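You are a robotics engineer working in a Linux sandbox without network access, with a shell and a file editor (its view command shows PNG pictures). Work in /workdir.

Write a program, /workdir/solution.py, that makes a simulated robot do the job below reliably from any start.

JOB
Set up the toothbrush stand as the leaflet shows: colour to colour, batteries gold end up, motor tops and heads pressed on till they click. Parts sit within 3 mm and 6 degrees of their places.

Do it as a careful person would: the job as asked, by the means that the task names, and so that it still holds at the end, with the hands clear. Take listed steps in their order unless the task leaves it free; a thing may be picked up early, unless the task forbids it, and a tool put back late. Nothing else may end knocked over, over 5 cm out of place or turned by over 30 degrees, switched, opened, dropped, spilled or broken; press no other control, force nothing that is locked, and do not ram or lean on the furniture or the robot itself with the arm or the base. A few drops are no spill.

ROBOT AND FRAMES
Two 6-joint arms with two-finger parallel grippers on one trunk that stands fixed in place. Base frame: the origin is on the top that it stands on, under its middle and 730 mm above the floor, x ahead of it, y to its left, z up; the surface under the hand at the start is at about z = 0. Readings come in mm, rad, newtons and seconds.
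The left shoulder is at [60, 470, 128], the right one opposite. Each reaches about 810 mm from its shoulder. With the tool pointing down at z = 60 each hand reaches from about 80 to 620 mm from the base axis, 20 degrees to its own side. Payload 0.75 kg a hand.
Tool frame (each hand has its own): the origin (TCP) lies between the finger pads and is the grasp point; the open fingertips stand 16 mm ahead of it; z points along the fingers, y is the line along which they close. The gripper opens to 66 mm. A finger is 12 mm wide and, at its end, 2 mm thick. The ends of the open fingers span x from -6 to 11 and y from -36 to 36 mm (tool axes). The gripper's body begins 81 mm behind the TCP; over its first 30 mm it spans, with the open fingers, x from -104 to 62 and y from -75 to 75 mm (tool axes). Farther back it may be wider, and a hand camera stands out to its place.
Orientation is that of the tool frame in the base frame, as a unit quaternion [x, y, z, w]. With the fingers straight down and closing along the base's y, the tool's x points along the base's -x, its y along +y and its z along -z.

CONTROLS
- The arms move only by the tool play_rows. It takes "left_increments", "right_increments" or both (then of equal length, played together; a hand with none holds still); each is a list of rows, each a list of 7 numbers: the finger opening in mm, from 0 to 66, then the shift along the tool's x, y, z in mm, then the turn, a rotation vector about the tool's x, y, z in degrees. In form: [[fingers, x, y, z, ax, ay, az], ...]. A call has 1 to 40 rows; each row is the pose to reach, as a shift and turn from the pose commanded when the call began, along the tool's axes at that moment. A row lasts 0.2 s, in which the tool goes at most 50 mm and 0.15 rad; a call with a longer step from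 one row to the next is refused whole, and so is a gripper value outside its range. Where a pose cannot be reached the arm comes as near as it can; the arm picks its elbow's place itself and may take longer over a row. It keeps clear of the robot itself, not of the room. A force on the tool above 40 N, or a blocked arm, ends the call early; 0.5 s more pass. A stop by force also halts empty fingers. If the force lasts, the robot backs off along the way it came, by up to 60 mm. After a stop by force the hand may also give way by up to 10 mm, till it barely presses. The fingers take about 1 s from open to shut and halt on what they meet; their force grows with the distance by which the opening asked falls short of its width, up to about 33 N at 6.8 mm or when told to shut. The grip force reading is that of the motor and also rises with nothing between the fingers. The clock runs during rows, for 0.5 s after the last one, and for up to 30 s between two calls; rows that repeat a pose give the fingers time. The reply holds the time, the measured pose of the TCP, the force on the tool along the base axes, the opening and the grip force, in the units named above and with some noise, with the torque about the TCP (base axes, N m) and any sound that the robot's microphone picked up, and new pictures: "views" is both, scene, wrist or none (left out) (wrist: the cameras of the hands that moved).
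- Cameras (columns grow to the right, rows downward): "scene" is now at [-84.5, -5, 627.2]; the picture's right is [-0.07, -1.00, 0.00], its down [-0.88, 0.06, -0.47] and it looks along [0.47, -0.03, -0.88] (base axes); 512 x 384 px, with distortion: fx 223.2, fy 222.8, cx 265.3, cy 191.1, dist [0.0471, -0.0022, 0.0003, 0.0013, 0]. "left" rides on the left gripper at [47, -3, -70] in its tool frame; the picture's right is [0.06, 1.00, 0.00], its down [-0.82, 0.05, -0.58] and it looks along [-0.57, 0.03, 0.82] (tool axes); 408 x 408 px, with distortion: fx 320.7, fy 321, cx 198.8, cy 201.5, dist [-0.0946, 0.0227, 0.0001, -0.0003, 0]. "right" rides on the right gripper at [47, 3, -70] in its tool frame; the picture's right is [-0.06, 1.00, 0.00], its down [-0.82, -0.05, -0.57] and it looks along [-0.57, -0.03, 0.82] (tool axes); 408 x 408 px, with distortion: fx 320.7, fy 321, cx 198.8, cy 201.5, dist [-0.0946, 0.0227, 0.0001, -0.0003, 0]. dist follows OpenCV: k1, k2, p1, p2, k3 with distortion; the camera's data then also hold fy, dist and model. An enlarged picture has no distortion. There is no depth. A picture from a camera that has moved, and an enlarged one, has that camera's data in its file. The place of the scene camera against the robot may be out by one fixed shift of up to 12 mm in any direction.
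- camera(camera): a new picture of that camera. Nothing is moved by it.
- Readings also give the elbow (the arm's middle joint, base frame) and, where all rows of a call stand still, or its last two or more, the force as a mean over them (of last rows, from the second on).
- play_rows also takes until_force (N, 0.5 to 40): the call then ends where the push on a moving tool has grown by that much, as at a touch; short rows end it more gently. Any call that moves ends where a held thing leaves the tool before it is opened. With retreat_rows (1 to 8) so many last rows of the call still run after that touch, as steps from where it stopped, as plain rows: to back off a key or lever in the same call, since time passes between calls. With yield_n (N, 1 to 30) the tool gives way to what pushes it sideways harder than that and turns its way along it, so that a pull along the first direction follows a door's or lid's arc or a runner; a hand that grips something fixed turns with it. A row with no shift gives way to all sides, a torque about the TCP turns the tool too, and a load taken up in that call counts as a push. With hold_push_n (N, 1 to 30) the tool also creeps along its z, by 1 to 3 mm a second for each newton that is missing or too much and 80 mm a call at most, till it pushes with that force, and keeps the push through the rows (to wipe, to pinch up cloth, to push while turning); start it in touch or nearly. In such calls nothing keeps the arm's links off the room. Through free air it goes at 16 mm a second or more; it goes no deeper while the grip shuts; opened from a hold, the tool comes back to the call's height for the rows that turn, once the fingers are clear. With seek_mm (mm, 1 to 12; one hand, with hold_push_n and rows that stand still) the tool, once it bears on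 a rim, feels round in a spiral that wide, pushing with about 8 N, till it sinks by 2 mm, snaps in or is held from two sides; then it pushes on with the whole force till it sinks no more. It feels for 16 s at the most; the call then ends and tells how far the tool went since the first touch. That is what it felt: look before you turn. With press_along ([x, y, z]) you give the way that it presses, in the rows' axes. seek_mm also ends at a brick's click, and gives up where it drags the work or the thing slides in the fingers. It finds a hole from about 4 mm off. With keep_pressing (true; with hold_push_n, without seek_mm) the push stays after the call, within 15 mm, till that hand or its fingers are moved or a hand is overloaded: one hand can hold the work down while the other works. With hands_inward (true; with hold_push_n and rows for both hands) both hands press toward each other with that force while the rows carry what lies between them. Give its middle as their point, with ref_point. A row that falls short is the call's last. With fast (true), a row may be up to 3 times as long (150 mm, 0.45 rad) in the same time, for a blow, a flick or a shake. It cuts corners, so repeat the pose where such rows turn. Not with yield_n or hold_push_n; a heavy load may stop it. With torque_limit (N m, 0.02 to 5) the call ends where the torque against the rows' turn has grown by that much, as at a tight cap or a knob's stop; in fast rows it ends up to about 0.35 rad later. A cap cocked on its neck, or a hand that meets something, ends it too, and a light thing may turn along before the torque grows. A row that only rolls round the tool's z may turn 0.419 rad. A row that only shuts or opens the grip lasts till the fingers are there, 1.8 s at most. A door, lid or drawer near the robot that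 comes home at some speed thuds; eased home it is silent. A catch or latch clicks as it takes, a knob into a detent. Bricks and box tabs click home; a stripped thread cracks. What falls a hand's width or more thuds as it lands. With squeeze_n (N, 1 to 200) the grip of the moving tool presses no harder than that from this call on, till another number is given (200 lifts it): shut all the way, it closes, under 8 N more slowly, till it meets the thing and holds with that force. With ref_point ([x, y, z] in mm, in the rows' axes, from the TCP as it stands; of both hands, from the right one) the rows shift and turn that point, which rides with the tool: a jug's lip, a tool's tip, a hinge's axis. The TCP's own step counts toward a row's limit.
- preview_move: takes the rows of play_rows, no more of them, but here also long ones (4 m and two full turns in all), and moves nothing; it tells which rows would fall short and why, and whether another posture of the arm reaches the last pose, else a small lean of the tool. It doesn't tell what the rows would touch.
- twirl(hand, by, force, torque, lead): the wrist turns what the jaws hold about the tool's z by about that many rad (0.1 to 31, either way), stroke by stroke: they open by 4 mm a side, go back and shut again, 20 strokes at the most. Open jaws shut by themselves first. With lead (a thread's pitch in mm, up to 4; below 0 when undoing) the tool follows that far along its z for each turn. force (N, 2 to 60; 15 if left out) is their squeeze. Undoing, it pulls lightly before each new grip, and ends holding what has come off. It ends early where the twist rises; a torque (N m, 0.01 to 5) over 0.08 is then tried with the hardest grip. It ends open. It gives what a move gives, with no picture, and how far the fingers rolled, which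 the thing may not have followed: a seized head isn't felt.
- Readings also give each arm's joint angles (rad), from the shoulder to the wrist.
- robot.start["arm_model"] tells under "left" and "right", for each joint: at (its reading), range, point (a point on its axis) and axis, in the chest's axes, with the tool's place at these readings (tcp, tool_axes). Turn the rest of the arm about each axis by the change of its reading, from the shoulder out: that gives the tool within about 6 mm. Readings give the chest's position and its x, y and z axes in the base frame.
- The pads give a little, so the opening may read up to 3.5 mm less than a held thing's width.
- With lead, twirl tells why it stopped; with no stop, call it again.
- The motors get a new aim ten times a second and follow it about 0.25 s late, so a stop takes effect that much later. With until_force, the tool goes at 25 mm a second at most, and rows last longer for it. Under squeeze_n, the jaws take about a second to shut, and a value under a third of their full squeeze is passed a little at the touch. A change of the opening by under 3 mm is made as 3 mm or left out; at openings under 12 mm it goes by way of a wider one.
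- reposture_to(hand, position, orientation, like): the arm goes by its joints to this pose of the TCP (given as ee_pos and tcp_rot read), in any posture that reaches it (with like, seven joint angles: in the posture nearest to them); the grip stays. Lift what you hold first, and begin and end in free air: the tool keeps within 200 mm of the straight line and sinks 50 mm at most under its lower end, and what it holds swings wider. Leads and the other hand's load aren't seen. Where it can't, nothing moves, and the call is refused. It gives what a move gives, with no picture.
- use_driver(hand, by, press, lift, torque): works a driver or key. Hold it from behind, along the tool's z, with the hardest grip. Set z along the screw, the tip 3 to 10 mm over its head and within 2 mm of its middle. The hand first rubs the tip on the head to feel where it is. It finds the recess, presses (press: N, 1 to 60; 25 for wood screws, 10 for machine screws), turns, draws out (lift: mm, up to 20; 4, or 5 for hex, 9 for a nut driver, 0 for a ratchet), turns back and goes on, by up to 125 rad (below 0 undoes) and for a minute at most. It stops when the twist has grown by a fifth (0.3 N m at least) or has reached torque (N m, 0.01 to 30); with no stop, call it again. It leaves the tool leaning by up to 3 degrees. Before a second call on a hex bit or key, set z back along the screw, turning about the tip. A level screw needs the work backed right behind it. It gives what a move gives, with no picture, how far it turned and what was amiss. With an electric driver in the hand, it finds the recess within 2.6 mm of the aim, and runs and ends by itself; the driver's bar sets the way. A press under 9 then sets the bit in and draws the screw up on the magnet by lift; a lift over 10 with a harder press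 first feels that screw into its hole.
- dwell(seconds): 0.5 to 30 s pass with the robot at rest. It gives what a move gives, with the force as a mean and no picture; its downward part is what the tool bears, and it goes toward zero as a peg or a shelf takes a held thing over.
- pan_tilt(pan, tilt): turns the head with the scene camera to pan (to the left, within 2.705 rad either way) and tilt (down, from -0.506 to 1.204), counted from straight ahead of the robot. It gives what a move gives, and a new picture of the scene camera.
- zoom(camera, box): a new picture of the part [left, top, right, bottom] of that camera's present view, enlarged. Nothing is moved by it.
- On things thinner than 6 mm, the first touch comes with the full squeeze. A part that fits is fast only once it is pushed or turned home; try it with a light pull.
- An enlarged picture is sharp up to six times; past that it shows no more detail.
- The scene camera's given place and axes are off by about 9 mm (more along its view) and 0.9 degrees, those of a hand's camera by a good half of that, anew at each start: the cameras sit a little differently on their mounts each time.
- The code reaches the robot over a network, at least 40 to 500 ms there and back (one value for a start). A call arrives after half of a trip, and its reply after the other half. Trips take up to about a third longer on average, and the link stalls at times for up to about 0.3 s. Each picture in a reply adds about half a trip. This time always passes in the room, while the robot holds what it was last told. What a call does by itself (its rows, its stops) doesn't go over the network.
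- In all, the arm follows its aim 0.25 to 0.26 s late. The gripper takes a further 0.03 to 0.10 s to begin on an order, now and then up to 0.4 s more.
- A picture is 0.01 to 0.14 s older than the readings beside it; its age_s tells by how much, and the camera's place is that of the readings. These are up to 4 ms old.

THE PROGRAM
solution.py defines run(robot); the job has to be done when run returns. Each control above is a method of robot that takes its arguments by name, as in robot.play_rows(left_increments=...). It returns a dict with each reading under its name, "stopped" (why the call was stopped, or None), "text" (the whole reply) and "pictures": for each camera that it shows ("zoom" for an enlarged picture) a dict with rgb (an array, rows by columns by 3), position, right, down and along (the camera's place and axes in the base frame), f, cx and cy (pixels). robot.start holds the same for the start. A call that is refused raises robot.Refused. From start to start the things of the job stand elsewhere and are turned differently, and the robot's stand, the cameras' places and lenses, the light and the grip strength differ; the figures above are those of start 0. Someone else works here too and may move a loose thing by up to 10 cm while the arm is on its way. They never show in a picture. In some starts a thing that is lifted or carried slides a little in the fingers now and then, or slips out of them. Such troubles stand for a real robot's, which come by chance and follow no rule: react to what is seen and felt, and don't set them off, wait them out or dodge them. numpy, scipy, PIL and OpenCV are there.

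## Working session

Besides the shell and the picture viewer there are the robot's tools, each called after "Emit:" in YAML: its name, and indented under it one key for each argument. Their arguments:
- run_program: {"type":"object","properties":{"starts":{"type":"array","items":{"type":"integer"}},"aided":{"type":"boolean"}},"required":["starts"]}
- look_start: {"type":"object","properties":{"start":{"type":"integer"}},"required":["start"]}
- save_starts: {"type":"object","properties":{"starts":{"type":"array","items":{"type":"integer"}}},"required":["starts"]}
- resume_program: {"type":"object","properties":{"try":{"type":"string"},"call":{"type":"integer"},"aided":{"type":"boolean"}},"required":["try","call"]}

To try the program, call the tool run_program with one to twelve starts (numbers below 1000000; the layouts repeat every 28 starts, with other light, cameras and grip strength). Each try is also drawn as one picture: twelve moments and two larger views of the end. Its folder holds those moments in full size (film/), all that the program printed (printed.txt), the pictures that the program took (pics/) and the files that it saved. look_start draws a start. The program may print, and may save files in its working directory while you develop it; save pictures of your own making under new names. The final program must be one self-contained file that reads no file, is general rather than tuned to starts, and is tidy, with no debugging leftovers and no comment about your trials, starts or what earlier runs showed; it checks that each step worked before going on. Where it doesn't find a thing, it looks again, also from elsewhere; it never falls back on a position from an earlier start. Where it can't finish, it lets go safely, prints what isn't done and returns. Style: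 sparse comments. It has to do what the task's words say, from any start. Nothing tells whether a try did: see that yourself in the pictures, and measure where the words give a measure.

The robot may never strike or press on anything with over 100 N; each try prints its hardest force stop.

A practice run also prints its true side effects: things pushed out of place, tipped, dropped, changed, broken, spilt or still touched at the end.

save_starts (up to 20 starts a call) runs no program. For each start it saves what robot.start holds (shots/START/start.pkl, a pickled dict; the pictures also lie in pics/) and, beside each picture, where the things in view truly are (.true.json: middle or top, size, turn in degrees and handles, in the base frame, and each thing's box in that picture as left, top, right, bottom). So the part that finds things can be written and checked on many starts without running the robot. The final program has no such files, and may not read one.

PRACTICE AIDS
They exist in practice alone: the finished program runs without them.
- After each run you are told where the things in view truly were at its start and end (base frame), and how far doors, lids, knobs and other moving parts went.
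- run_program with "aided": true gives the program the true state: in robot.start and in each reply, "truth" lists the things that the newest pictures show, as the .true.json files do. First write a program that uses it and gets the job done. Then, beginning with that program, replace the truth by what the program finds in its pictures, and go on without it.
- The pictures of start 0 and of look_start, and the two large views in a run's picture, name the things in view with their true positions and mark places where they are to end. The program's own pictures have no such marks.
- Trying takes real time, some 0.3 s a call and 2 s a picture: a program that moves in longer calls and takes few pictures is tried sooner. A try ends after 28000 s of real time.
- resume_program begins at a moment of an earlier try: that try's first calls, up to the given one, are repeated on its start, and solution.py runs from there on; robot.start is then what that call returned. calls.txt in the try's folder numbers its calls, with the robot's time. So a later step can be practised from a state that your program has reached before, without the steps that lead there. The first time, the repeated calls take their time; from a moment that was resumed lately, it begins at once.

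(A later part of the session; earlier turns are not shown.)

```bash
cd /workdir && cat src/03_vision.py src/04_belief.py src/05_arm.py
```

```text
# Pictures. A colour is described by log(R/G), log(G/B) and the log of its brightness.

TINTS = [  # class, share of a usual picture, mean, standard deviations, their correlation
    (WOOD, 0.35, (0.30, 0.33, 4.60), (0.06, 0.07, 0.30), 0.6),
    (BOARD, 0.15, (0.23, 0.40, 4.75), (0.04, 0.08, 0.25), 0.5),
    (WHITE, 0.15, (0.06, 0.08, 5.00), (0.045, 0.06, 0.35), 0.6),
    (BLACK, 0.10, (0.10, 0.12, 3.50), (0.10, 0.11, 0.35), 0.7),
    (RED, 0.02, (0.92, 0.14, 4.25), (0.18, 0.09, 0.35), 0.3),
    (YELLOW, 0.02, (0.22, 1.12, 4.55), (0.05, 0.25, 0.35), 0.3),
    (GREEN, 0.02, (-0.43, 0.45, 4.45), (0.14, 0.10, 0.38), -0.2),
    (BLUE, 0.02, (-0.36, -0.39, 4.35), (0.12, 0.13, 0.38), 0.7),
    (TEAL, 0.02, (-0.92, -0.03, 4.40), (0.30, 0.07, 0.35), 0.4),
    (ORANGE, 0.02, (0.72, 1.20, 4.10), (0.09, 0.28, 0.40), 0.5),
    (GOLD, 0.01, (0.47, 1.20, 4.05), (0.08, 0.30, 0.30), 0.5),
    (OTHER, 0.12, (0.15, 0.30, 4.30), (0.60, 0.70, 0.80), 0.0)]
SHARE, TINT, TINT_SPREAD, TINT_TIE = (np.array(v) for v in list(zip(*TINTS))[1:])
TINT_WEIGHT = np.linalg.inv([np.outer(s, s) * [[1, r, 0], [r, 1, 0], [0, 0, 1]]
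                             for s, r in zip(TINT_SPREAD, TINT_TIE)])
CELL_LOW, CELL_SIZE, CELLS = np.array([-1.8, -1.1, 2.0]), np.array([0.03, 0.04, 0.2]), (120, 90, 20)


def class_chances(tints):
    off = tints[:, None] - TINT
    far = np.einsum("nki,kij,nkj->nk", off, TINT_WEIGHT, off, optimize=True)
    chance = SHARE * np.sqrt(np.linalg.det(TINT_WEIGHT)) * (1 + far / 12) ** -7.5
    return chance / chance.sum(1, keepdims=True)


def agreement_table():
    """For each cell of colour space and each class: from -1 (not it) to 1 (it).

    A blank row follows, and then the cells again for pixels that can only speak against a class.
    """
    tints = CELL_LOW + (np.indices(CELLS).reshape(3, -1).T + 0.5) * CELL_SIZE
    odds = np.log(class_chances(tints) / np.maximum(SHARE, 0.08) + 1e-9)
    odds[:, OTHER] = 0
    table = np.vstack([np.clip(odds / 1.5, -1, 1), np.zeros(len(TINT))])
    for colour, alike in ((GOLD, YELLOW), (YELLOW, GOLD), (ORANGE, GOLD)):
        table[:-1, colour] = np.maximum(table[:-1, colour], np.clip(odds[:, alike] / 1.5, -1, 0.4))
    table = np.c_[table, np.maximum(table[:, ORANGE], table[:, BLACK])]
    return np.vstack([table, np.minimum(table, 0)]).astype(np.float32)


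AGREEMENT = agreement_table()
BLANK = np.prod(CELLS)


class View:
    """A picture without distortion, seen from the frame `camera`."""

    def __init__(self, camera, rgb, f, centre):
        self.camera, self.f, self.centre = camera, f, np.array(centre, float)
        self.size = np.array(rgb.shape[1::-1])
        self.rgb = np.sqrt(rgb.astype(np.float32) + 8)
        logs = np.log(cv2.GaussianBlur(rgb, (3, 3), 0.7).astype(np.float32) + 8)
        tints = logs @ np.float32([[1, 0, 1 / 3], [-1, 1, 1 / 3], [0, -1, 1 / 3]])
        filled = rgb.any(2)
        step = max(1, filled.sum() // 3000)
        tints -= self.colour_cast(tints[filled][::step])
        cell = ((tints - np.float32(CELL_LOW)) / np.float32(CELL_SIZE)).astype(np.int32)
        self.cell = np.ravel_multi_index(tuple(cell.transpose(2, 0, 1)), CELLS, "clip")
        self.cell[~filled] = BLANK
        self.cell[[0, -1]] = self.cell[:, [0, -1]] = BLANK

    @staticmethod
    def colour_cast(tints):
        cast = np.zeros(3)
        for _ in range(5):
            chance = class_chances(tints - cast)
            count = chance.sum(0) + 1e-6
            weight = np.minimum(count / len(tints) * 10, 1)[:, None, None] * TINT_WEIGHT
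            off = chance.T @ tints / count[:, None] - TINT
            cast = np.linalg.solve(weight.sum(0) + np.diag([150, 100, 8]),
                                   np.einsum("kij,kj->i", weight, off))
        return cast.astype(np.float32)

    def project(self, points):
        return self.f * points[..., :2] / np.maximum(points[..., 2:], 1) + self.centre

    def rays(self, pixels):
        flat_rays = (pixels - self.centre) / self.f
        return unit(np.concatenate([flat_rays, np.ones_like(flat_rays[..., :1])], -1))

    def cells_at(self, pixels, cell=None):
        at = np.clip(pixels + 0.5, 0, self.size - 1).astype(int)
        return (self.cell if cell is None else cell)[at[..., 1], at[..., 0]]

    def shows(self, pixels, margin=0):
        return ((pixels > margin) & (pixels < self.size - 1 - margin)).all(-1) \
            & (self.cells_at(pixels) != BLANK)

    def slopes(self, T, points):
        """How the pixels of a thing's points move with a small shift and turn of the thing."""
        seen = apply(T, points)
        lens = np.zeros((len(points), 2, 3))
        lens[:, 0, 0] = lens[:, 1, 1] = 1
        lens[:, :, 2] = -seen[:, :2] / seen[:, 2:]
        shift = lens * (self.f / seen[:, 2])[:, None, None] @ T[:3, :3]
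        return np.concatenate([shift, np.cross(points[:, None], shift)], 2)


def first_hits(rays, solids):
    """The nearest of the solids (shape, pose in the camera) on each ray: which, how far, colour."""
    which, far = np.full(len(rays), -1), np.full(len(rays), np.inf)
    colour = np.full(len(rays), OTHER)
    for k, (shape, T) in enumerate(solids):
        middle = point(T, shape.middle)
        near = np.nonzero(middle @ middle - (rays @ middle) ** 2 < shape.radius ** 2)[0]
        if len(near):
            i, t, c = shape.cast(inverse(T)[:3, 3], rays[near] @ T[:3, :3])
            closer = t < far[near[i]]
            i = near[i[closer]]
            which[i], far[i], colour[i] = k, t[closer], c[closer]
    return which, far, colour


def visible_skin(view, shape, T, others):
    """Mask of the skin points in sight, and the area in pixels that each stands for."""
    places, normals, _ = shape.skin
    seen = apply(T, places)
    far = np.linalg.norm(seen, axis=1)
    area = -((normals @ T[:3, :3].T) * seen).sum(1) * view.f ** 2 / np.maximum(seen[:, 2], 15) ** 3
    mask = (area > 0) & (seen[:, 2] > 15) & view.shows(view.project(seen))
    mask[mask] = first_hits(unit(seen[mask]), [(shape, T)] + others)[1] > far[mask] - 0.5
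    return mask, area


def skin_scores(view, shape, poses, mask=slice(None), cell=None):
    """For each pose: the pixels that have the model's colours, less those that have others."""
    places, normals, colours = (v[mask] for v in shape.skin)
    seen = apply(poses, places)
    facing = inverse(poses)[:, :3, 3] @ normals.T - (places * normals).sum(1)
    area = np.maximum(facing, 0) * view.f ** 2 / np.maximum(seen[..., 2], 15) ** 3
    return (AGREEMENT[view.cells_at(view.project(seen), cell), colours] * area).sum(1)


def not_glancing(shape, T, least=0.5):
    """Mask of the skin points that face the camera enough to show their own colour."""
    places, normals, _ = shape.skin
    return (unit(normals) * unit(inverse(T)[:3, 3] - places)).sum(1) > least


def skin_agreement(view, shape, T, others):
    """How well the colour that fits worst agrees, from -1 to 1, and the pixels in sight."""
    mask, area = visible_skin(view, shape, T, others)
    mask &= shape.skin[2] != OTHER
    in_sight = area[mask].sum()
    mask &= not_glancing(shape, T)
    places, colours, area = shape.skin[0][mask], shape.skin[2][mask], area[mask]
    agree = AGREEMENT[view.cells_at(view.project(apply(T, places))), colours]
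    means = [np.average(agree[colours == c], weights=area[colours == c]) for c in set(colours)
             if area[colours == c].sum() > 0.12 * area.sum() and (colours == c).sum() > 5]
    return min(means, default=0.15), in_sight


def nudged(T, steps):
    return T @ pose(turn(steps[..., 3:]), steps[..., :3])


def align(view, shape, T, prior, mask=slice(None), cell=None, count=160):
    """The pose within the prior whose colours fit best, by rounds of random tries."""
    rng = np.random.default_rng(0)
    values, axes = np.linalg.eigh(prior)
    root = axes * np.sqrt(np.maximum(values, 0))
    mean, shape_of = np.zeros(6), np.eye(6) * 1.3
    for _ in range(6):
        tries = mean + rng.normal(size=(count, 6)) @ shape_of.T
        tries[0] = mean
        score = skin_scores(view, shape, nudged(T, tries @ root.T), mask, cell)
        order = np.argsort((tries ** 2).sum(1) * np.abs(score).max() / 300 - score)[:count // 8]
        mean = tries[order].mean(0)
        shape_of = np.linalg.cholesky(np.cov(tries[order].T) + 0.15 * shape_of @ shape_of.T)
    return nudged(T, root @ mean), score[order].mean()


def model_edges(view, shape, T, others):
    """The thing's edges in sight: points, their normals in the picture and both sides' colours."""
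    points, way = shape.outline(inverse(T)[:3, 3])
    seen = apply(T, points)
    pixels = view.project(seen)
    keep = (seen[:, 2] > 15) & view.shows(pixels, 5)
    points, way, seen, pixels = points[keep], way[keep], seen[keep], pixels[keep]
    normal = unit(view.project(apply(T, points + way * 0.1)) - pixels)[:, ::-1] * [1, -1]
    step = np.array([-0.3, 0.3, -2.5, 2.5])[:, None, None]
    hits = first_hits(view.rays(pixels + step * normal).reshape(-1, 3), [(shape, T)] + others)
    which, far, colour = (v.reshape(4, -1) for v in hits)
    behind = far - np.linalg.norm(seen, axis=1)
    blur = 1 + 4 * np.sqrt(seen[:, 2] / view.f)
    on = (which[:2] == 0) & (np.abs(behind[:2]) < blur)
    clear = (behind[:2] > -blur).all(0) & (which[:2] == which[2:]).all(0) \
        & (colour[:2] == colour[2:]).all(0)
    outline = on.any(0) & (which[:2] != 0).any(0) & ((behind[:2].max(0) > 2 * blur) | ~on.all(0))
    outline &= np.where(on[0], which[1] <= 0, which[0] <= 0) | (behind[:2].max(0) > 2 * blur) \
        | (colour[0] != colour[1])
    step_down = on.any(0) & (behind[:2].max(0) > 2 * blur)
    border = (which[:2] == 0).all(0) & (colour[0] != colour[1]) & (colour[:2] != OTHER).all(0)
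    keep = clear & on.any(0) & (outline | step_down & (colour[0] != colour[1]) | border)
    flip = ~on[0]
    normal[flip] *= -1
    inner, outer = np.where(flip, colour[1], colour[0]), np.where(flip, colour[0], colour[1])
    keep &= (inner != OTHER) & ((inner != outer) | (inner == WHITE))
    return points[keep], normal[keep], inner[keep], outer[keep], ~on.all(0)[keep]


def find_edges(view, pixels, normal, inner, outer, reach):
    """Offsets along the normals to the likeliest edges in the picture, and how sure each is."""
    steps = np.arange(-reach - 3, reach + 3.1, 0.5)
    line = pixels[:, None] + steps[:, None] * normal[:, None]
    side = normal[:, None, ::-1] * [1, -1]
    profile = sum(cv2.remap(view.rgb, np.float32(line + k * side), None, cv2.INTER_CUBIC,
                            borderMode=cv2.BORDER_REPLICATE) for k in (-1, 0, 1)) / 3
    slope = np.linalg.norm(profile[:, 4:] - profile[:, :-4], axis=2)
    cells = view.cells_at(line)
    side_of = AGREEMENT[cells, inner[:, None]] - 0.5 * AGREEMENT[cells, outer[:, None]]
    change = (side_of[:, :-12] + side_of[:, 2:-10] - side_of[:, 10:-2] - side_of[:, 12:]) / 2
    darker = (outer == HOLE) * 1 - (inner == HOLE)
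    fall = (profile[:, 2:-10] - profile[:, 10:-2]).mean(2) * darker[:, None]
    change = np.where(darker[:, None] != 0, fall.clip(-1, 1), change)
    before, here, after = slope[:, 3:-5], slope[:, 4:-4], slope[:, 5:-3]
    offsets = steps[6:-6]
    merit = np.log(here + 0.1) + 0.8 * change - 0.8 * (offsets / reach) ** 2
    merit[(here < before) | (here <= after)] = -99
    best = np.arange(len(pixels)), merit.argmax(1)
    bend = np.minimum(before[best] - 2 * here[best] + after[best], -1e-6)
    sure = np.clip((here[best] - 0.4) / 1.2, 0, 1) * np.clip(0.4 + 0.6 * change[best], 0.05, 1)
    return offsets[best[1]] + 0.25 * (before[best] - after[best]) / bend, sure * (merit[best] > -99)


def difference(A, B):
    """The small shift and turn, in A's axes, that leads from A to B."""
    D = inverse(A) @ B
    return np.r_[D[:3, 3], turn_of(D[:3, :3])]


def fit_edges(view, shape, expected, prior, T, others, reach=4):
    """Fits the outline, beginning at T.

    Returns the pose, the evidence (rows H and values y with H @ step = y at unit noise)
    and the share of the edges that were found; or None if too few edges are in sight.
    """
    stiffness = np.zeros((7, 7))
    stiffness[:6, :6] = np.linalg.inv(prior + np.diag(spread(0.01, 0.01) ** 2))
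    grown = 0.0
    passes = np.geomspace(2 * reach, 3, 3 + (reach > 6)).round()
    for reach, tolerance in zip(passes, (passes - 0.6) / 2):
        points, normal, inner, outer, is_outline = model_edges(view, shape, T, others)
        if len(points) < 15:
            return None
        scale = view.f / point(T, shape.middle)[2].clip(30)
        stiffness[6, 6] = 1 / (0.25 ** 2 + (0.08 * scale) ** 2)
        pixels = view.project(apply(T, points))
        offset, sure = find_edges(view, pixels, normal, inner, outer, reach)
        sure = sure * min(1, shape.pitch * scale / 3) / 0.6 ** 2
        target = (pixels * normal).sum(1) + offset
        swing = view.slopes(T, points)[:, :, 5]
        turning = np.abs((normal * swing).sum(1)) > 0.25 * scale * np.hypot(*points.T[:2]).clip(0, 15)
        turning &= not shape.is_round
        for width in tolerance * np.array([3, 2, 1.4, 1, 1]):
            J = np.c_[np.einsum("ni,nij->nj", normal, view.slopes(T, points)), is_outline]
            J[:, 5] *= turning
            miss = target - (view.project(apply(T, points)) * normal).sum(1) - grown * is_outline
            weight = sure / (1 + (miss / width) ** 2) ** 2
            info, pull = J.T * weight @ J, J.T * weight @ miss
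            off = np.r_[difference(expected, T), grown]
            off[5] *= not shape.is_round
            step = np.linalg.solve(info + stiffness, pull - stiffness @ off)
            fitted, grown_at = T, grown
            T, grown = nudged(T, step[:6]), grown + step[6]
    share = info[:6, 6] / (info[6, 6] + stiffness[6, 6])
    pull = pull[:6] - share * (pull[6] - stiffness[6, 6] * grown_at)
    values, axes = np.linalg.eigh(info[:6, :6] - np.outer(share, info[6, :6]))
    values = np.sqrt(np.maximum(values, 1e-9))
    found = (np.abs(miss) < 1.2) & (sure > 0.15 * sure.max())
    telling = inner != outer
    return fitted, (values[:, None] * axes.T, axes.T @ pull / values), \
        found[telling].sum() / max(telling.sum(), 12)
# The filter. Frames hang on each other, and each adds its errors to one covariance.

class Belief:
    def __init__(self):
        self.P = np.zeros((0, 0))
        self.frames = []

    def add(self, node, sigma):
        n = len(self.P)
        self.frames.append(node)
        self.P = np.pad(self.P, (0, len(sigma)))
        self.P[n:, n:] = np.diag(np.square(sigma))
        return slice(n, len(self.P))

    def slopes(self, a, b):
        """How the pose of b as seen from a changes with the errors, in b's axes."""
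        return adjoint(inverse(b.pose())) @ (b.jacobian() - a.jacobian())

    def doubt(self, a, b):
        G = self.slopes(a, b)
        return G @ self.P @ G.T

    def fuse(self, a, b, measured, H, y, noise):
        """Takes in that b lies at `measured` from a, give or take a step with H @ step = y."""
        total = np.zeros(len(self.P))
        for _ in range(3):
            now = inverse(a.pose()) @ b.pose()
            C = H @ adjoint(inverse(measured) @ now) @ self.slopes(a, b)
            gain = np.linalg.solve(C @ self.P @ C.T + noise, C @ self.P).T
            new = gain @ (y - H @ difference(measured, now) + C @ total)
            for node in self.frames:
                node.correct((new - total)[node.slot])
            total = new
        self.P -= gain @ (C @ self.P)
        self.P = (self.P + self.P.T) / 2


class Frame:
    """A pose that is fixed to a parent frame; its error is a twist in the parent's axes."""

    def __init__(self, belief, parent=None, local=np.eye(4), sigma=np.zeros(6)):
        self.belief, self.parent, self.local = belief, parent, local
        self.slot = belief.add(self, np.zeros(6))
        self.loosen(sigma)

    def pose(self):
        return self.parent.pose() @ self.local if self.parent else self.local

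    def jacobian(self):
        J = self.parent.jacobian() if self.parent else np.zeros((6, len(self.belief.P)))
        J[:, self.slot] += adjoint(self.parent.pose()) if self.parent else np.eye(6)
        return J

    def correct(self, step):
        if step.any():
            mean_turn = turn(np.outer([0.1127, 0.5, 0.8873], step[3:])).T @ [5, 8, 5] / 18
            self.local = pose(turn(step[3:]), step[:3] @ mean_turn) @ self.local

    def put(self, parent, local, sigma=np.zeros(6)):
        """Starts afresh at a pose in the parent."""
        self.parent, self.local = parent, local
        self.belief.P[self.slot] = self.belief.P[:, self.slot] = 0
        self.loosen(sigma)

    def loosen(self, sigma, about=np.eye(4)):
        """Adds doubt, given as shifts and turns of the local frame `about`."""
        A = adjoint(self.local @ about) * sigma
        self.belief.P[self.slot, self.slot] += A @ A.T

    def hang_on(self, parent):
        """Changes the parent and keeps the pose and what is known of it."""
        G, local, P = self.jacobian(), self.pose(), self.belief.P
        if parent:
            G = adjoint(inverse(parent.pose())) @ (G - parent.jacobian())
            local = inverse(parent.pose()) @ local
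        self.parent, self.local = parent, local
        P[self.slot] = G @ P
        P[:, self.slot] = P @ G.T
# Kinematics. Joints: waist, shoulder, elbow, forearm roll, wrist pitch, tool roll.

UPPER, FORE, HAND, CRANK = 305.9, 300.0, 199.7, 0.1974
LOW = np.array([-175, -104, 2, -175, -105, -175]) * DEG
HIGH = np.array([175, 70, 178, 175, 126, 175]) * DEG
TOOL = np.array([-EZ, EY, EX]).T
DOWN = np.diag([-1.0, 1.0, -1.0])
LIMBS = {  # rough solids, by the frame of links() that they ride on
    1: Shape([piece(ring(0, 60), ring(UPPER + 40, 60), OTHER)]),
    2: Shape([piece(sideways(-40, 0, 50), sideways(FORE + 30, 0, 50), OTHER)]),
    6: Shape([piece(square(-137, -109, 20, -27, 27), square(-90, -109, 20, -27, 27), OTHER),
              piece(square(-105, -38, 32, -77, 77), square(-72, -38, 32, -77, 77), OTHER),
              piece(square(-110, 20, 66, -18, 18), square(-66, 20, 66, -18, 18), OTHER),
              piece(ring(-HAND, 48), ring(-100, 48), OTHER)])}


def about(axis, angle):
    angle = np.asarray(angle, float)
    return turn(angle.reshape(-1, 1) * axis).reshape(angle.shape + (3, 3))


def links(q):
    """The frames at the six joints and at the TCP, from the shoulder."""
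    q = np.moveaxis(q, -1, 0)
    waist = about(EZ, q[0])
    upper = waist @ about(EY, q[1] + CRANK)
    fore = waist @ about(EY, q[1] + q[2] - np.pi / 2)
    roll = fore @ about(EX, q[3])
    pitch = roll @ about(EY, q[4])
    tool = pitch @ about(EX, q[5]) @ TOOL
    elbow = upper[..., 2] * UPPER
    wrist = elbow + fore[..., 0] * FORE
    return [pose(waist), pose(upper), pose(fore, elbow), pose(roll, wrist), pose(pitch, wrist),
            pose(tool, wrist), pose(tool, wrist + tool[..., 2] * HAND)]


def twists(q):
    """The motion that each joint gives, as columns."""
    frames = links(q)
    axes = np.array([T[:3, k] for T, k in zip(frames, (2, 1, 1, 0, 1, 2))])
    return np.vstack([np.cross([T[:3, 3] for T in frames[:6]], axes).T, axes.T])


def joints(T):
    """Joint angles for tool poses given from the shoulder; a straight elbow if too far."""
    x, y, z = np.moveaxis(T[..., :3, 3] - T[..., :3, 2] * HAND, -1, 0)
    far = np.sqrt(x * x + y * y + z * z)
    bend = np.arccos(np.clip((far ** 2 - UPPER ** 2 - FORE ** 2) / (2 * UPPER * FORE), -1, 1))
    lean = np.arctan2(np.hypot(x, y), z) - np.arctan2(FORE * np.sin(bend), UPPER + FORE * np.cos(bend))
    waist = np.arctan2(y, x)
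    fore = about(EZ, waist) @ about(EY, lean + bend - np.pi / 2)
    W = np.swapaxes(fore, -1, -2) @ T[..., :3, :3] @ TOOL.T
    return np.stack([waist, lean - CRANK, bend + CRANK, np.arctan2(W[..., 1, 0], -W[..., 2, 0]),
                     np.arccos(np.clip(W[..., 0, 0], -1, 1)),
                     np.arctan2(W[..., 0, 1], W[..., 0, 2])], -1)


def seen_from(picture):
    axes = np.array([picture["right"], picture["down"], picture["along"]], float).T
    return pose(Rotation.from_matrix(axes).as_matrix(), picture["position"])


class Arm(Frame):
    """The tool's true frame: the readings plus fixed joint errors and ones that drift."""

    FIXED = np.array([2.0, 2.0, 2.0, 2.0, 2.0, 2.0]) * DEG
    DRIFT = np.array([0.3, 0.6, 0.6, 0.4, 0.4, 0.3]) * DEG

    def __init__(self, belief, start, side):
        self.side = side
        self.sign = 1 if side == "left" else -1
        shoulder = np.array(start["arm_model"][side]["point"][1]) @ np.array(start["chest axes"])
        self.mount = pose(p=shoulder + start["chest position"])
        self.belief, self.parent = belief, Frame(belief, None, self.mount, spread(2, 0.3))
        self.errors = np.zeros(12)
        self.slot = belief.add(self, np.r_[self.FIXED, self.DRIFT])
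        self.q = None
        self.read(start)
        picture = start["pictures"][side]
        self.lens = picture["f"], np.array([picture["cx"], picture["cy"]])
        self.eye = inverse(self.reading) @ seen_from(picture)
        self.camera = Frame(belief, self, self.eye, spread(4, 0.5))
        self.held = None

    def read(self, reply):
        def get(name):
            return np.array(reply[f"{self.side}_{name}"], float)

        self.force, self.opening = get("contact_force"), float(get("gripper_width"))
        self.set_reading(pose(Rotation.from_quat(get("tcp_rot")).as_matrix(), get("ee_pos")))

    def set_reading(self, T):
        self.reading = T
        q = joints(inverse(self.mount) @ T)
        if self.q is not None:
            way = np.linalg.norm((q - self.q) * [1, 1, 1, 0.7, 0.7, 0.3])
            keep = np.exp(-way / 3 - 0.01 * np.tanh(np.abs(q - self.q) / (0.3 * DEG)))
            P, drift = self.belief.P, slice(self.slot.start + 6, self.slot.stop)
            P[drift] *= keep[:, None]
            P[:, drift] *= keep
            P[drift, drift] += np.diag((1 - keep ** 2) * self.DRIFT ** 2)
            self.errors[6:] *= keep
        self.q = q
        self.correct(np.zeros(12))

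    def offset(self):
        return self.errors[:6] + self.errors[6:]

    def correct(self, step):
        self.errors += step
        self.local = links(self.q + self.offset())[-1]

    def jacobian(self):
        J = self.parent.jacobian()
        J[:, self.slot] += np.tile(adjoint(self.parent.pose()) @ twists(self.q + self.offset()), 2)
        return J

    def solve(self, T):
        """The readings at which the tool truly has these poses."""
        return joints(inverse(self.parent.pose()) @ T) - self.offset()

    def solids(self, camera):
        """What there may be of this arm in a camera's view, with poses in the camera."""
        frames = inverse(camera.pose()) @ self.parent.pose() @ links(self.q + self.offset())
        limbs = [] if camera is self.camera else [(shape, frames[k]) for k, shape in LIMBS.items()]
        return limbs + [(fingers_shape(round(self.opening, 1)), frames[6])]
```

```bash
cd /workdir && cat src/06_scene.py
```

```text
# The things on the table: finding them in a picture and following them.

CIRCLE = about(EZ, np.arange(360) * DEG)[..., 0]


def block_distance(block, points):
    kind, middle, size = block
    x, y, z = np.moveaxis(points - middle, -1, 0)
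    if kind == "post":
        r0, r1, height = size
        gaps = [np.hypot(x, y) - r0 - (r1 - r0) * np.clip(z / height + 0.5, 0, 1),
                np.abs(z) - height / 2]
    elif kind == "box":
        gaps = [np.abs(x) - size[0], np.abs(y) - size[1], np.abs(z) - size[2]]
    else:
        run, half, height = size
        gaps = [((np.abs(x) - run) * height + z * run) / np.hypot(height, run), np.abs(y) - half,
                z - height]
    gaps = np.array(gaps)
    return np.sqrt((np.maximum(gaps, 0) ** 2).sum(0)) + np.minimum(gaps.max(0), 0)


class Thing(Frame):
    """`key` is the colour by which it is sought, `spot` a place on it with that colour.

    The state is "lost", "loose", "held" or "set"; `girth` rows are (z, radius) along its axis.
    """

    def __init__(self, belief, kind, shape, key, spot, girth=(), colour=None):
        super().__init__(belief)
        self.kind, self.shape, self.key, self.spot = kind, shape, key, np.array(spot, float)
        self.girth = np.array(girth, float).reshape(-1, 2)
        self.colour = colour
        self.name = f"{colour} {kind}" if colour else kind
        self.state = "lost"
        self.unseen = np.ones(360, bool)
        self.turns, self.shunned = 0, []

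    @property
    def faced(self):
        """Whether its front is known; a handle has a round model until its button was seen."""
        return self.kind != "handle" or not self.shape.is_round

    def slip(self):
        """How much it may have moved unnoticed, and about which of its points."""
        turning = 6 * (not self.shape.is_round)
        if not len(self.girth):
            return spread([4, 4, 0], [0, 0, 2]), np.eye(4)
        if self.state == "set":
            play = 0.3 if self.parent.state == "set" else 1.5
            return spread([play / 2, play / 2, 0.5], [play, play, turning]), np.eye(4)
        return spread(4, [6, 6, turning]), pose(p=self.shape.middle)

    def distance(self, points):
        local = apply(inverse(self.pose()), points)
        return np.min([block_distance(block, local) for block in self.shape.blocks], 0)

    def beads(self):
        """Spheres along the axis that fill the thing: middles and radii."""
        z, radius = self.girth.T
        at = np.linspace(z[0] + radius[0], z[-1] - radius[-1], 8)
        return at[:, None] * EZ, np.interp(at, z, radius)

    def rests(self, rng, count, upright):
        """Random rotations in which it may rest."""
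        if not len(self.girth):
            return about(EZ, rng.uniform(-18, 18, count) * DEG)
        lean = rng.choice([90.0, 55.0, 180.0], count, p=[0.5, 0.43, 0.07]) * (not upright)
        lean[lean == 55] = rng.uniform(15, 120, (lean == 55).sum())
        heading, roll = rng.uniform(0, 2 * np.pi, (2, count))
        return about(EZ, heading) @ about(EY, lean * DEG) @ about(EZ, roll)


class Scene:
    def __init__(self, belief, head, arms):
        self.belief, self.head, self.arms = belief, head, arms
        self.top = None
        self.stand = Thing(belief, "stand", stand_shape(), YELLOW, (SOCKET_X, ROW["yellow"], 36))
        self.boards = [Thing(belief, "board", board_shape(*size), BOARD, (0, 0, BOARD_Z))
                       for size in ((13, 20), (2.5, 22))]
        self.leaflet = Thing(belief, "leaflet", leaflet_shape(), WHITE, (12, 0, 36))
        self.fixtures = [self.stand, self.leaflet] + self.boards
        self.parts = [
            Thing(belief, "beaker", beaker_shape(), ORANGE, EZ * 40, [(0, 24), (75, 28)]),
            Thing(belief, "tube", tube_shape(), TEAL, EZ * 60, [(0, 14), (45, 13), (110, 2)])]
        for kind, shape, z, girth in (("handle", handle_shape, 51, [(0, 13), (78, 13)]),
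                                      ("top", top_shape, 15, [(0, 13), (33, 13), (47, 5), (59, 2)]),
                                      ("head", head_shape, 8, [(0, 6.5), (45, 4), (66, 6.5)])):
            self.parts += [Thing(belief, kind, shape(colour), colour, EZ * z, girth, name)
                           for name, colour in COLOURS.items()]
        cell = battery_shape()
        self.parts += [Thing(belief, "battery", cell, GOLD, EZ * 42, [(0, 7), (50, 7)])
                       for _ in COLOURS]

    def known(self, but=()):
        return [t for t in self.fixtures + self.parts if t.state != "lost" and t not in but]

    def find_table(self, view):
        """The outline of the table top, as far as the view shows it."""
        wood = AGREEMENT[:, [WOOD, BOARD]].max(1)[view.cell[::4, ::4]] > 0.2
        wood = cv2.morphologyEx(np.uint8(wood), cv2.MORPH_OPEN, np.ones((7, 7), np.uint8))
        _, blob, boxes, _ = cv2.connectedComponentsWithStats(wood)
        large = boxes[:, 4] > 0.1 * wood.sum()
        camera = view.camera.pose()
        rays = view.rays(np.argwhere(large[blob] & (blob > 0))[::7, ::-1] * 4) @ camera[:3, :3].T
        rays = rays[rays[:, 2] < -0.2]
        self.top = ConvexHull((camera[:3, 3] - rays * camera[2, 3] / rays[:, 2:])[:, :2]).equations

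    def on_table(self, points, margin=0):
        return (points[..., :2] @ self.top[:, :2].T + self.top[:, 2]).max(-1) < -margin

    def ground(self, points, margin=0, slope=1e9):
        """The height of the flat top under each point."""
        z = np.zeros(points.shape[:-1])
        for thing in self.boards + [self.stand]:
            if thing.state != "lost":
                _, _, size = thing.shape.blocks[0]
                local = apply(inverse(thing.pose()), points)
                inside = (size[:2] + margin - np.abs(local[..., :2])).min(-1)
                z = np.maximum(z, np.minimum(inside * slope, 2 * size[2]))
        return z

    def solids(self, view, but):
        """All else that may stand in the view, with its pose in the camera."""
        to_camera = inverse(view.camera.pose())
        solids = [(t.shape, to_camera @ t.pose()) for t in self.known([but])]
        return solids + [solid for arm in self.arms for solid in arm.solids(view.camera)]

    def take_in(self, view, thing, fit, others):
        shape, (T, (H, y), _) = thing.shape, fit
        far = np.linalg.norm(point(T, shape.middle))
        ray = pose(frame(inverse(T)[:3, 3] - shape.middle, EX), shape.middle)
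        slack = adjoint(ray) * spread(0.1 + far * np.array([4e-4, 4e-4, 0.3 / shape.radius]),
                                      0.1 + 10 / shape.radius)
        self.belief.fuse(view.camera, thing, T, H, y, np.eye(len(y)) + H @ slack @ slack.T @ H.T)
        if thing.kind == "handle":
            self.read_button(view, thing, others)

    def see_fingers(self, view, arm):
        """Fits the empty fingers, which tells how the camera sits on the hand. True if seen."""
        T, shape = inverse(arm.camera.local), fingers_shape(round(arm.opening, 1))
        prior = self.belief.doubt(arm.camera, arm)
        start, _ = align(view, shape, T, prior)
        fit = fit_edges(view, shape, T, prior, start, [], 8)
        if not fit or fit[2] < 0.75:
            return False
        H, y = fit[1]
        slack = H * spread([0.3, 0.1, 0.3], 0.2)
        self.belief.fuse(arm.camera, arm, fit[0], H, y, np.eye(6) + slack @ slack.T)
        return True

    def measure(self, view, thing, T, prior, others):
        """A fit of the thing near T that the picture bears out, or None."""
        shape, start = thing.shape, T
        mask, _ = visible_skin(view, shape, T, others)
        J = view.slopes(T, shape.skin[0][mask][::10]).reshape(-1, 6)
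        blur = np.sqrt(2 * np.mean((J @ prior * J).sum(1))) if len(J) else 0
        if blur > 3:
            start, _ = align(view, shape, T, prior, mask)
        fit = fit_edges(view, shape, T, prior, start, others, int(np.clip(2 * blur, 3, 6)))
        if fit and fit[2] > 0.5 and \
                skin_agreement(view, shape, fit[0], others)[0] > min(0.1, 1.4 - 2 * fit[2]):
            return fit
        return None

    def track(self, view, thing, keen=False):
        """True if seen, False if it should be seen and is not there, None if the view can't tell.

        Where the expected pose fits badly (if keen: less than well), a slip is allowed for.
        """
        T = inverse(view.camera.pose()) @ thing.pose()
        shape, others = thing.shape, self.solids(view, thing)
        mask, area = visible_skin(view, shape, T, others)
        share = mask.sum() / max((area > 0).sum(), 1)
        if area[mask].sum() < 150 or share < (0.25 if thing in self.parts else 0.03):
            return None
        prior = self.belief.doubt(view.camera, thing)
        fit = self.measure(view, thing, T, prior, others)
        if fit and surprise(fit, T, prior) > 25:
            fit = None
        if share > 0.35 and (fit is None or keen and fit[2] < 0.85):
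            slip, about = thing.slip()
            A = adjoint(about) * slip
            wide = self.measure(view, thing, T, prior + A @ A.T, others)
            if wide and wide[2] > max(0.65, fit[2] + 0.1 if fit else 0):
                excess = surprise(wide, T, prior + A @ A.T)
                if excess < (25 if thing.state == "held" else 12):
                    fit = wide
                    if surprise(wide, T, prior) > 12:
                        thing.loosen(slip * max(1, np.sqrt(excess)), about)
        if fit:
            self.take_in(view, thing, fit, others)
            return True
        return False if self.has_gone(view, thing) else None

    def has_gone(self, view, thing):
        """Whether the view shows the bare background where the thing should be."""
        shape, T = thing.shape, inverse(view.camera.pose()) @ thing.pose()
        mask, _ = visible_skin(view, shape, T, self.solids(view, thing))
        key = BLACK if thing.key == GOLD else thing.key
        keyed = (shape.skin[2] == key) & not_glancing(shape, T, 0.2)
        mask &= keyed
        agree = AGREEMENT[view.cells_at(view.project(apply(T, shape.skin[0][mask])))]
        bare = agree[:, [WOOD, BOARD] + [WHITE] * (thing.key != GOLD)].max(1) > 0.3
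        return mask.sum() > max(10, 0.4 * keyed.sum()) and bare.mean() > 0.6 \
            and (agree[:, key] > 0).mean() < 0.25

    def observe(self, view, target=None):
        """Follows the things in the view, the surest first. Returns the outcome for each."""
        eye = view.camera.pose()[:3, 3]

        def rank(thing):
            far = np.linalg.norm(point(thing.pose(), thing.shape.middle) - eye)
            return thing is not self.stand, thing.kind == "battery", far / thing.shape.radius

        things = sorted(self.known([self.leaflet] + self.boards), key=rank)
        return {thing: self.track(view, thing, thing is target) for thing in things}

    def read_button(self, view, handle, others):
        """Measures where round a handle its white button is, or notes where it is not."""
        T = inverse(view.camera.pose()) @ handle.pose()
        rows = np.array([-3, -1.5, 0, 1.5, 3, -13])
        seen = apply(T, CIRCLE * 13.5 + EZ * (BUTTON_Z + rows[:, None, None]))
        pixels, eye = view.project(seen), inverse(T)[:3, 3] - EZ * BUTTON_Z
        facing = unit(eye - CIRCLE * 13.5)
        clear = view.shows(pixels) & ((facing * CIRCLE).sum(1) > 0.1) \
            & ((unit(facing * [1, 1, 0]) * CIRCLE).sum(1) > 0.3)
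        clear[clear] = first_hits(unit(seen[clear]), others)[1] > np.linalg.norm(seen[clear], axis=1)
        clear &= first_hits(unit(seen[2]), [(handle.shape, T)])[2] != WHITE
        agree = AGREEMENT[view.cells_at(pixels)]
        white = (agree[..., WHITE] - agree[..., handle.key]) / 2
        white = (white[:-1] - (white[-1] * clear[-1] + 0.5).clip(0)) * clear[:-1]
        apart = np.abs(wrap(np.arange(360)[:, None] - np.arange(360), 360))
        inside = apart < 20 * np.sqrt(1 - (rows[:-1, None, None] / 6) ** 2)
        score = np.einsum("rab,rb->a", inside, white) / inside[:, 0].sum()
        best = score.argmax()
        size = view.f / np.linalg.norm(eye) * np.hypot(*unit(eye)[:2])
        if size < 0.5:
            return
        handle.unseen &= score > -0.3
        if score[best] < 0.3 or handle.faced and apart[180, best] > 25:
            return
        top = score > 0.85 * score[best]
        angle = best + np.average(wrap(np.arange(360) - best, 360)[top], weights=score[top] - 0.85 * score[best])
        sigma = (2.7 + 0.7 / size - 2 * unit(eye[:2]) @ CIRCLE[best, :2]) / score[best] * DEG
        measured = T @ flat(0, 0, angle * DEG - np.pi)
        if not handle.faced:
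            handle.local = handle.local @ inverse(T) @ measured
            handle.loosen(spread(0, [0, 0, 20]))
            handle.shape = handle_shape(handle.key, True)
        elif abs(angle - 180) * DEG > 3 * np.sqrt(sigma ** 2 + self.belief.doubt(view.camera, handle)[5, 5]):
            handle.loosen(spread(0, [0, 0, 10]))
        if DEBUG: print('button', handle.name, 'yaw %.1f sigma %.1f score %.2f off %d' % (yaw_of(view.camera.pose() @ measured) / DEG - 90, sigma / DEG, score[best], wrap(best - np.arctan2(eye[1], eye[0]) / DEG, 360)))  #D
        self.belief.fuse(view.camera, handle, measured, np.eye(6)[5:] / sigma, np.zeros(1), np.eye(1))

    def unexplained(self, view):
        """The view's cells, changed so that what known things account for counts for no other."""
        camera, (width, height) = view.camera.pose(), view.size
        rays = view.rays(np.mgrid[:width:4, :height:4].T + 1.5) @ camera[:3, :3].T
        top = self.on_table(camera[:3, 3] - rays * camera[2, 3] / np.minimum(rays[..., 2:], -0.01), 8)
        cell = np.where(top.repeat(4, 0).repeat(4, 1)[:height, :width], view.cell, BLANK)
        fixed = [thing.shape for thing in self.fixtures]
        for shape, T in self.solids(view, None):
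            for low, high, colours in zip(shape.low, shape.high, shape.colour):
                seen = apply(T, np.vstack([low, high]))
                if seen[:, 2].min() < 10 or shape in fixed[2:]:
                    continue
                hull = cv2.convexHull(np.int32(view.project(seen).clip(-9999, 9999).round()))
                corner, end = (v[0].clip(0, view.size) for v in (hull.min(0), hull.max(0)))
                if (end <= corner).any():
                    continue
                mask = np.zeros((end - corner)[::-1], np.uint8)
                cv2.fillConvexPoly(mask, hull - np.int32(corner), 1)
                at = tuple((np.argwhere(mask) + corner[::-1]).T)
                own = view.cell[at]
                hidden = (AGREEMENT[own, colours[0]] > -0.5) & (cell[at] != BLANK)
                if shape not in fixed or colours[0] not in (WHITE, OTHER):
                    cell[at] = np.where(hidden, BLANK, cell[at])
                else:
                    cell[at] = np.where(hidden, own + BLANK + 1, cell[at])
        return cell

    def guesses(self, view, thing, cell, upright):
        """Likely poses in the base frame, bred from pixels of the thing's key colour."""
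        rng, camera = np.random.default_rng(0), view.camera.pose()
        eye, is_part = camera[:3, 3], thing in self.parts
        step = max(2, int(view.f / max(eye[2] * 1.2, 60) * (0.4 * thing.girth[0, 1] if is_part else 12)))
        keyed = cv2.blur(AGREEMENT[:, thing.key][cell], (step, step))[::step, ::step]
        rays = view.rays(np.argwhere(keyed > 0.25)[:, ::-1] * step) @ camera[:3, :3].T
        rays = rays[rays[:, 2] < -0.15]

        def settle(rays, R):
            height = -(R[:, 2] @ (thing.shape.corners[::4] - thing.spot).T).min(1)
            z = height
            for _ in range(1 + is_part):
                poses = pose(R, eye + rays * ((z - eye[2]) / rays[:, 2])[:, None] - R @ thing.spot)
                z = height + self.ground(point(poses, thing.shape.middle))
            return poses

        if self.leaflet.state != "lost":
            rays = rays[self.leaflet.distance(eye + rays * (thing.spot[2] + 15 - eye[2]) / rays[:, 2:]) > 0]
        if not len(rays):
            return []
        few = is_part and upright
        count = int(np.clip(50 * len(rays), 2000, 12000)) // (1 + 2 * few)
        rays, R = rays[rng.integers(len(rays), size=count)], thing.rests(rng, count, upright)
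        for width in (0.6, 0.35, 0.2, 0):
            poses = settle(rays, R)
            scores = skin_scores(view, thing.shape, inverse(camera) @ poses, slice(None, None, 6), cell)
            scores[~self.is_possible(thing, poses, 8)] = -np.inf
            order, families, places = np.argsort(-scores), [], []
            while len(order) and len(families) < (9 if width else 6) - 3 * few and scores[order[0]] > 0:
                apart = np.linalg.norm(point(poses[order] - poses[order[0]], thing.spot), axis=1)
                alike = (apart < thing.shape.radius * 0.6) & (R[order, :, 2] @ R[order[0], :, 2] > 0.93)
                families.append(np.resize(order[alike][:3], 120))
                places.append(point(poses[order[0]], thing.spot))
                crowded = (np.linalg.norm(places - places[-1], axis=1) < thing.shape.radius).sum() > 3
                order = order[~(alike | crowded & (apart < thing.shape.radius))]
            if not families or not width:
                return [poses[family[0]] for family in families]
            parents = np.concatenate(families)
            noise = rng.normal(size=(len(parents), 6)) * width
            noise[np.arange(len(parents)) % 120 < 3] = 0
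            rays = unit(rays[parents] + noise[:, :3] * 2 * step / view.f)
            R = about(EZ, noise[:, 3] * (0.3 if is_part else 0.1)) @ R[parents] \
                @ about(EZ, noise[:, 4] * is_part)

    def is_possible(self, thing, poses, slack):
        """Whether the poses are on the table and keep out of the other things."""
        spots = point(poses, thing.spot)
        possible = self.on_table(spots, 0 if thing in self.parts else 60)
        if thing in self.boards and self.stand.state != "lost":
            side = 1 if thing is self.boards[0] else -1
            possible &= (spots[:, 1] - self.stand.pose()[1, 3]) * side > BOARD_HALF
        if len(thing.girth):
            beads, radii = thing.beads()
            beads, radii = apply(poses, beads[::3]), radii[::3]
            for other in self.fixtures[:2] if len(poses) > 1 else self.known([thing] + self.boards):
                if other.state != "lost":
                    possible &= (other.distance(beads) > radii - slack).all(1)
        return possible

    def gap_below(self, thing, T):
        """How far the thing floats over all that could bear it; below 0, how far it is sunk."""
        points = apply(T, np.vstack([thing.shape.corners[::4], thing.shape.skin[0][::6]]))
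        floats = min([(points[:, 2] - self.ground(points, 2)).min()]
                     + [other.distance(points).min() + 3 for other in self.known([thing] + self.boards)])
        return max(floats, 0) + min((points[:, 2] - self.ground(points, -3, 1)).min(), 0)

    def rest_at(self, thing, T, free):
        """Starts the thing afresh, resting about at T; `free` widens what the table leaves open."""
        middle, upright = point(T, thing.shape.middle), tilt_of(T) < 0.1
        roll, span = 0 if thing.shape.is_round else 20, 20 if upright else thing.shape.radius
        at_edge = self.ground(middle[None], span)[0] != self.ground(middle[None], -span)[0]
        if thing is self.leaflet:
            sigma = spread([15, 15, 2], [0.5, 1.5, 6])
        elif thing in self.fixtures:
            sigma = spread([15, 15, 0.3], [0.1, 0.1, 6])
        elif upright:
            sigma = spread([7, 7, 0.5 + 4 * at_edge], [0.7, 0.7, roll])
        else:
            level = abs(T[2, 2]) < 0.03 and not at_edge
            sigma = spread([7, 7, 2 if level else 5], [1 + roll, 5 if level else 12, 12])
        thing.put(None, T)
        thing.loosen(sigma * [free, free, 1, 1, 1, np.sqrt(free)],
                     inverse(T) @ pose(frame(EZ, EX if upright else T[:3, 2]), middle))

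    def search(self, view, thing):
        """Looks for a lost thing in the view. True if found."""
        if thing.kind == "handle":
            thing.shape, thing.unseen = handle_shape(thing.key), np.ones(360, bool)
        cell, others = self.unexplained(view), self.solids(view, thing)
        camera, shape = view.camera.pose(), thing.shape

        def judge(guess, again=True):
            self.rest_at(thing, guess, 1)
            prior, T = self.belief.doubt(view.camera, thing), inverse(camera) @ guess
            start, _ = align(view, shape, T, prior, slice(None, None, 2), cell, 100)
            fit = fit_edges(view, shape, T, prior, start, others, 5 if thing in self.parts else 16)
            if fit is None:
                return 0, guess, fit
            fitted = camera @ fit[0]
            gap = self.gap_below(thing, fitted) if thing in self.parts else 0
            if again and abs(gap) > 2.5 and fit[2] > 0.5:
                ray = point(fitted, shape.middle) - camera[:3, 3]
                return judge(moved(fitted, ray * gap / max(-ray[2], 1)), False)
            agreement, area = skin_agreement(view, shape, fit[0], others)
            score = skin_scores(view, shape, fit[0][None], cell=cell)[0]
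            if DEBUG: print('   ',thing.name,point(camera@fit[0],shape.middle).round(),'tilt %d/%d found %.2f agree %.2f score %d area %d gap %.1f'%(tilt_of(guess)/DEG,tilt_of(camera@fit[0])/DEG,fit[2],agreement,score,area,gap),again)  #D
            good = fit[2] > 0.5 and agreement > 0.9 - fit[2] and abs(gap) < 5 + camera[2, 3] / 50 \
                and score > max(100, area * (0.12 if thing in self.boards else 0.3)) \
                and self.is_possible(thing, fitted[None], 7)[0]
            return good * score * fit[2] ** 2 * (1.2 if tilt_of(guess) < 0.1 else 1), guess, fit

        def best_of(guesses):
            return max(map(judge, guesses), key=lambda verdict: verdict[0], default=(0, None, None))

        guesses = self.guesses(view, thing, cell, True)
        if thing in self.parts:
            guesses += self.guesses(view, thing, cell, False)
        merit, guess, fit = best_of(guesses)
        if merit and thing.kind == "head":
            merit, guess, fit = best_of(guess @ flat(0, 0, AROUND[::4, None]))
        if merit:
            self.rest_at(thing, guess, 20)
            thing.state = "loose"
            self.take_in(view, thing, fit, others)
        return merit > 0

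    def search_again(self, view, thing):
        """Looks for the thing anywhere in the view; if it is not found, all stays as it was."""
        before = dict(vars(thing)), self.belief.P.copy()
        thing.state = "lost"
        if self.search(view, thing):
            return True
        vars(thing).update(before[0])
        self.belief.P = before[1]
        return False


def surprise(fit, expected, prior):
    """The squared distance of a fit from the expected pose, in standard deviations."""
    T, (H, y), _ = fit
    miss = y - H @ difference(T, expected)
    return miss @ np.linalg.solve(H @ (prior + np.diag(spread(0.3, 0.5) ** 2)) @ H.T + np.eye(6), miss)
```

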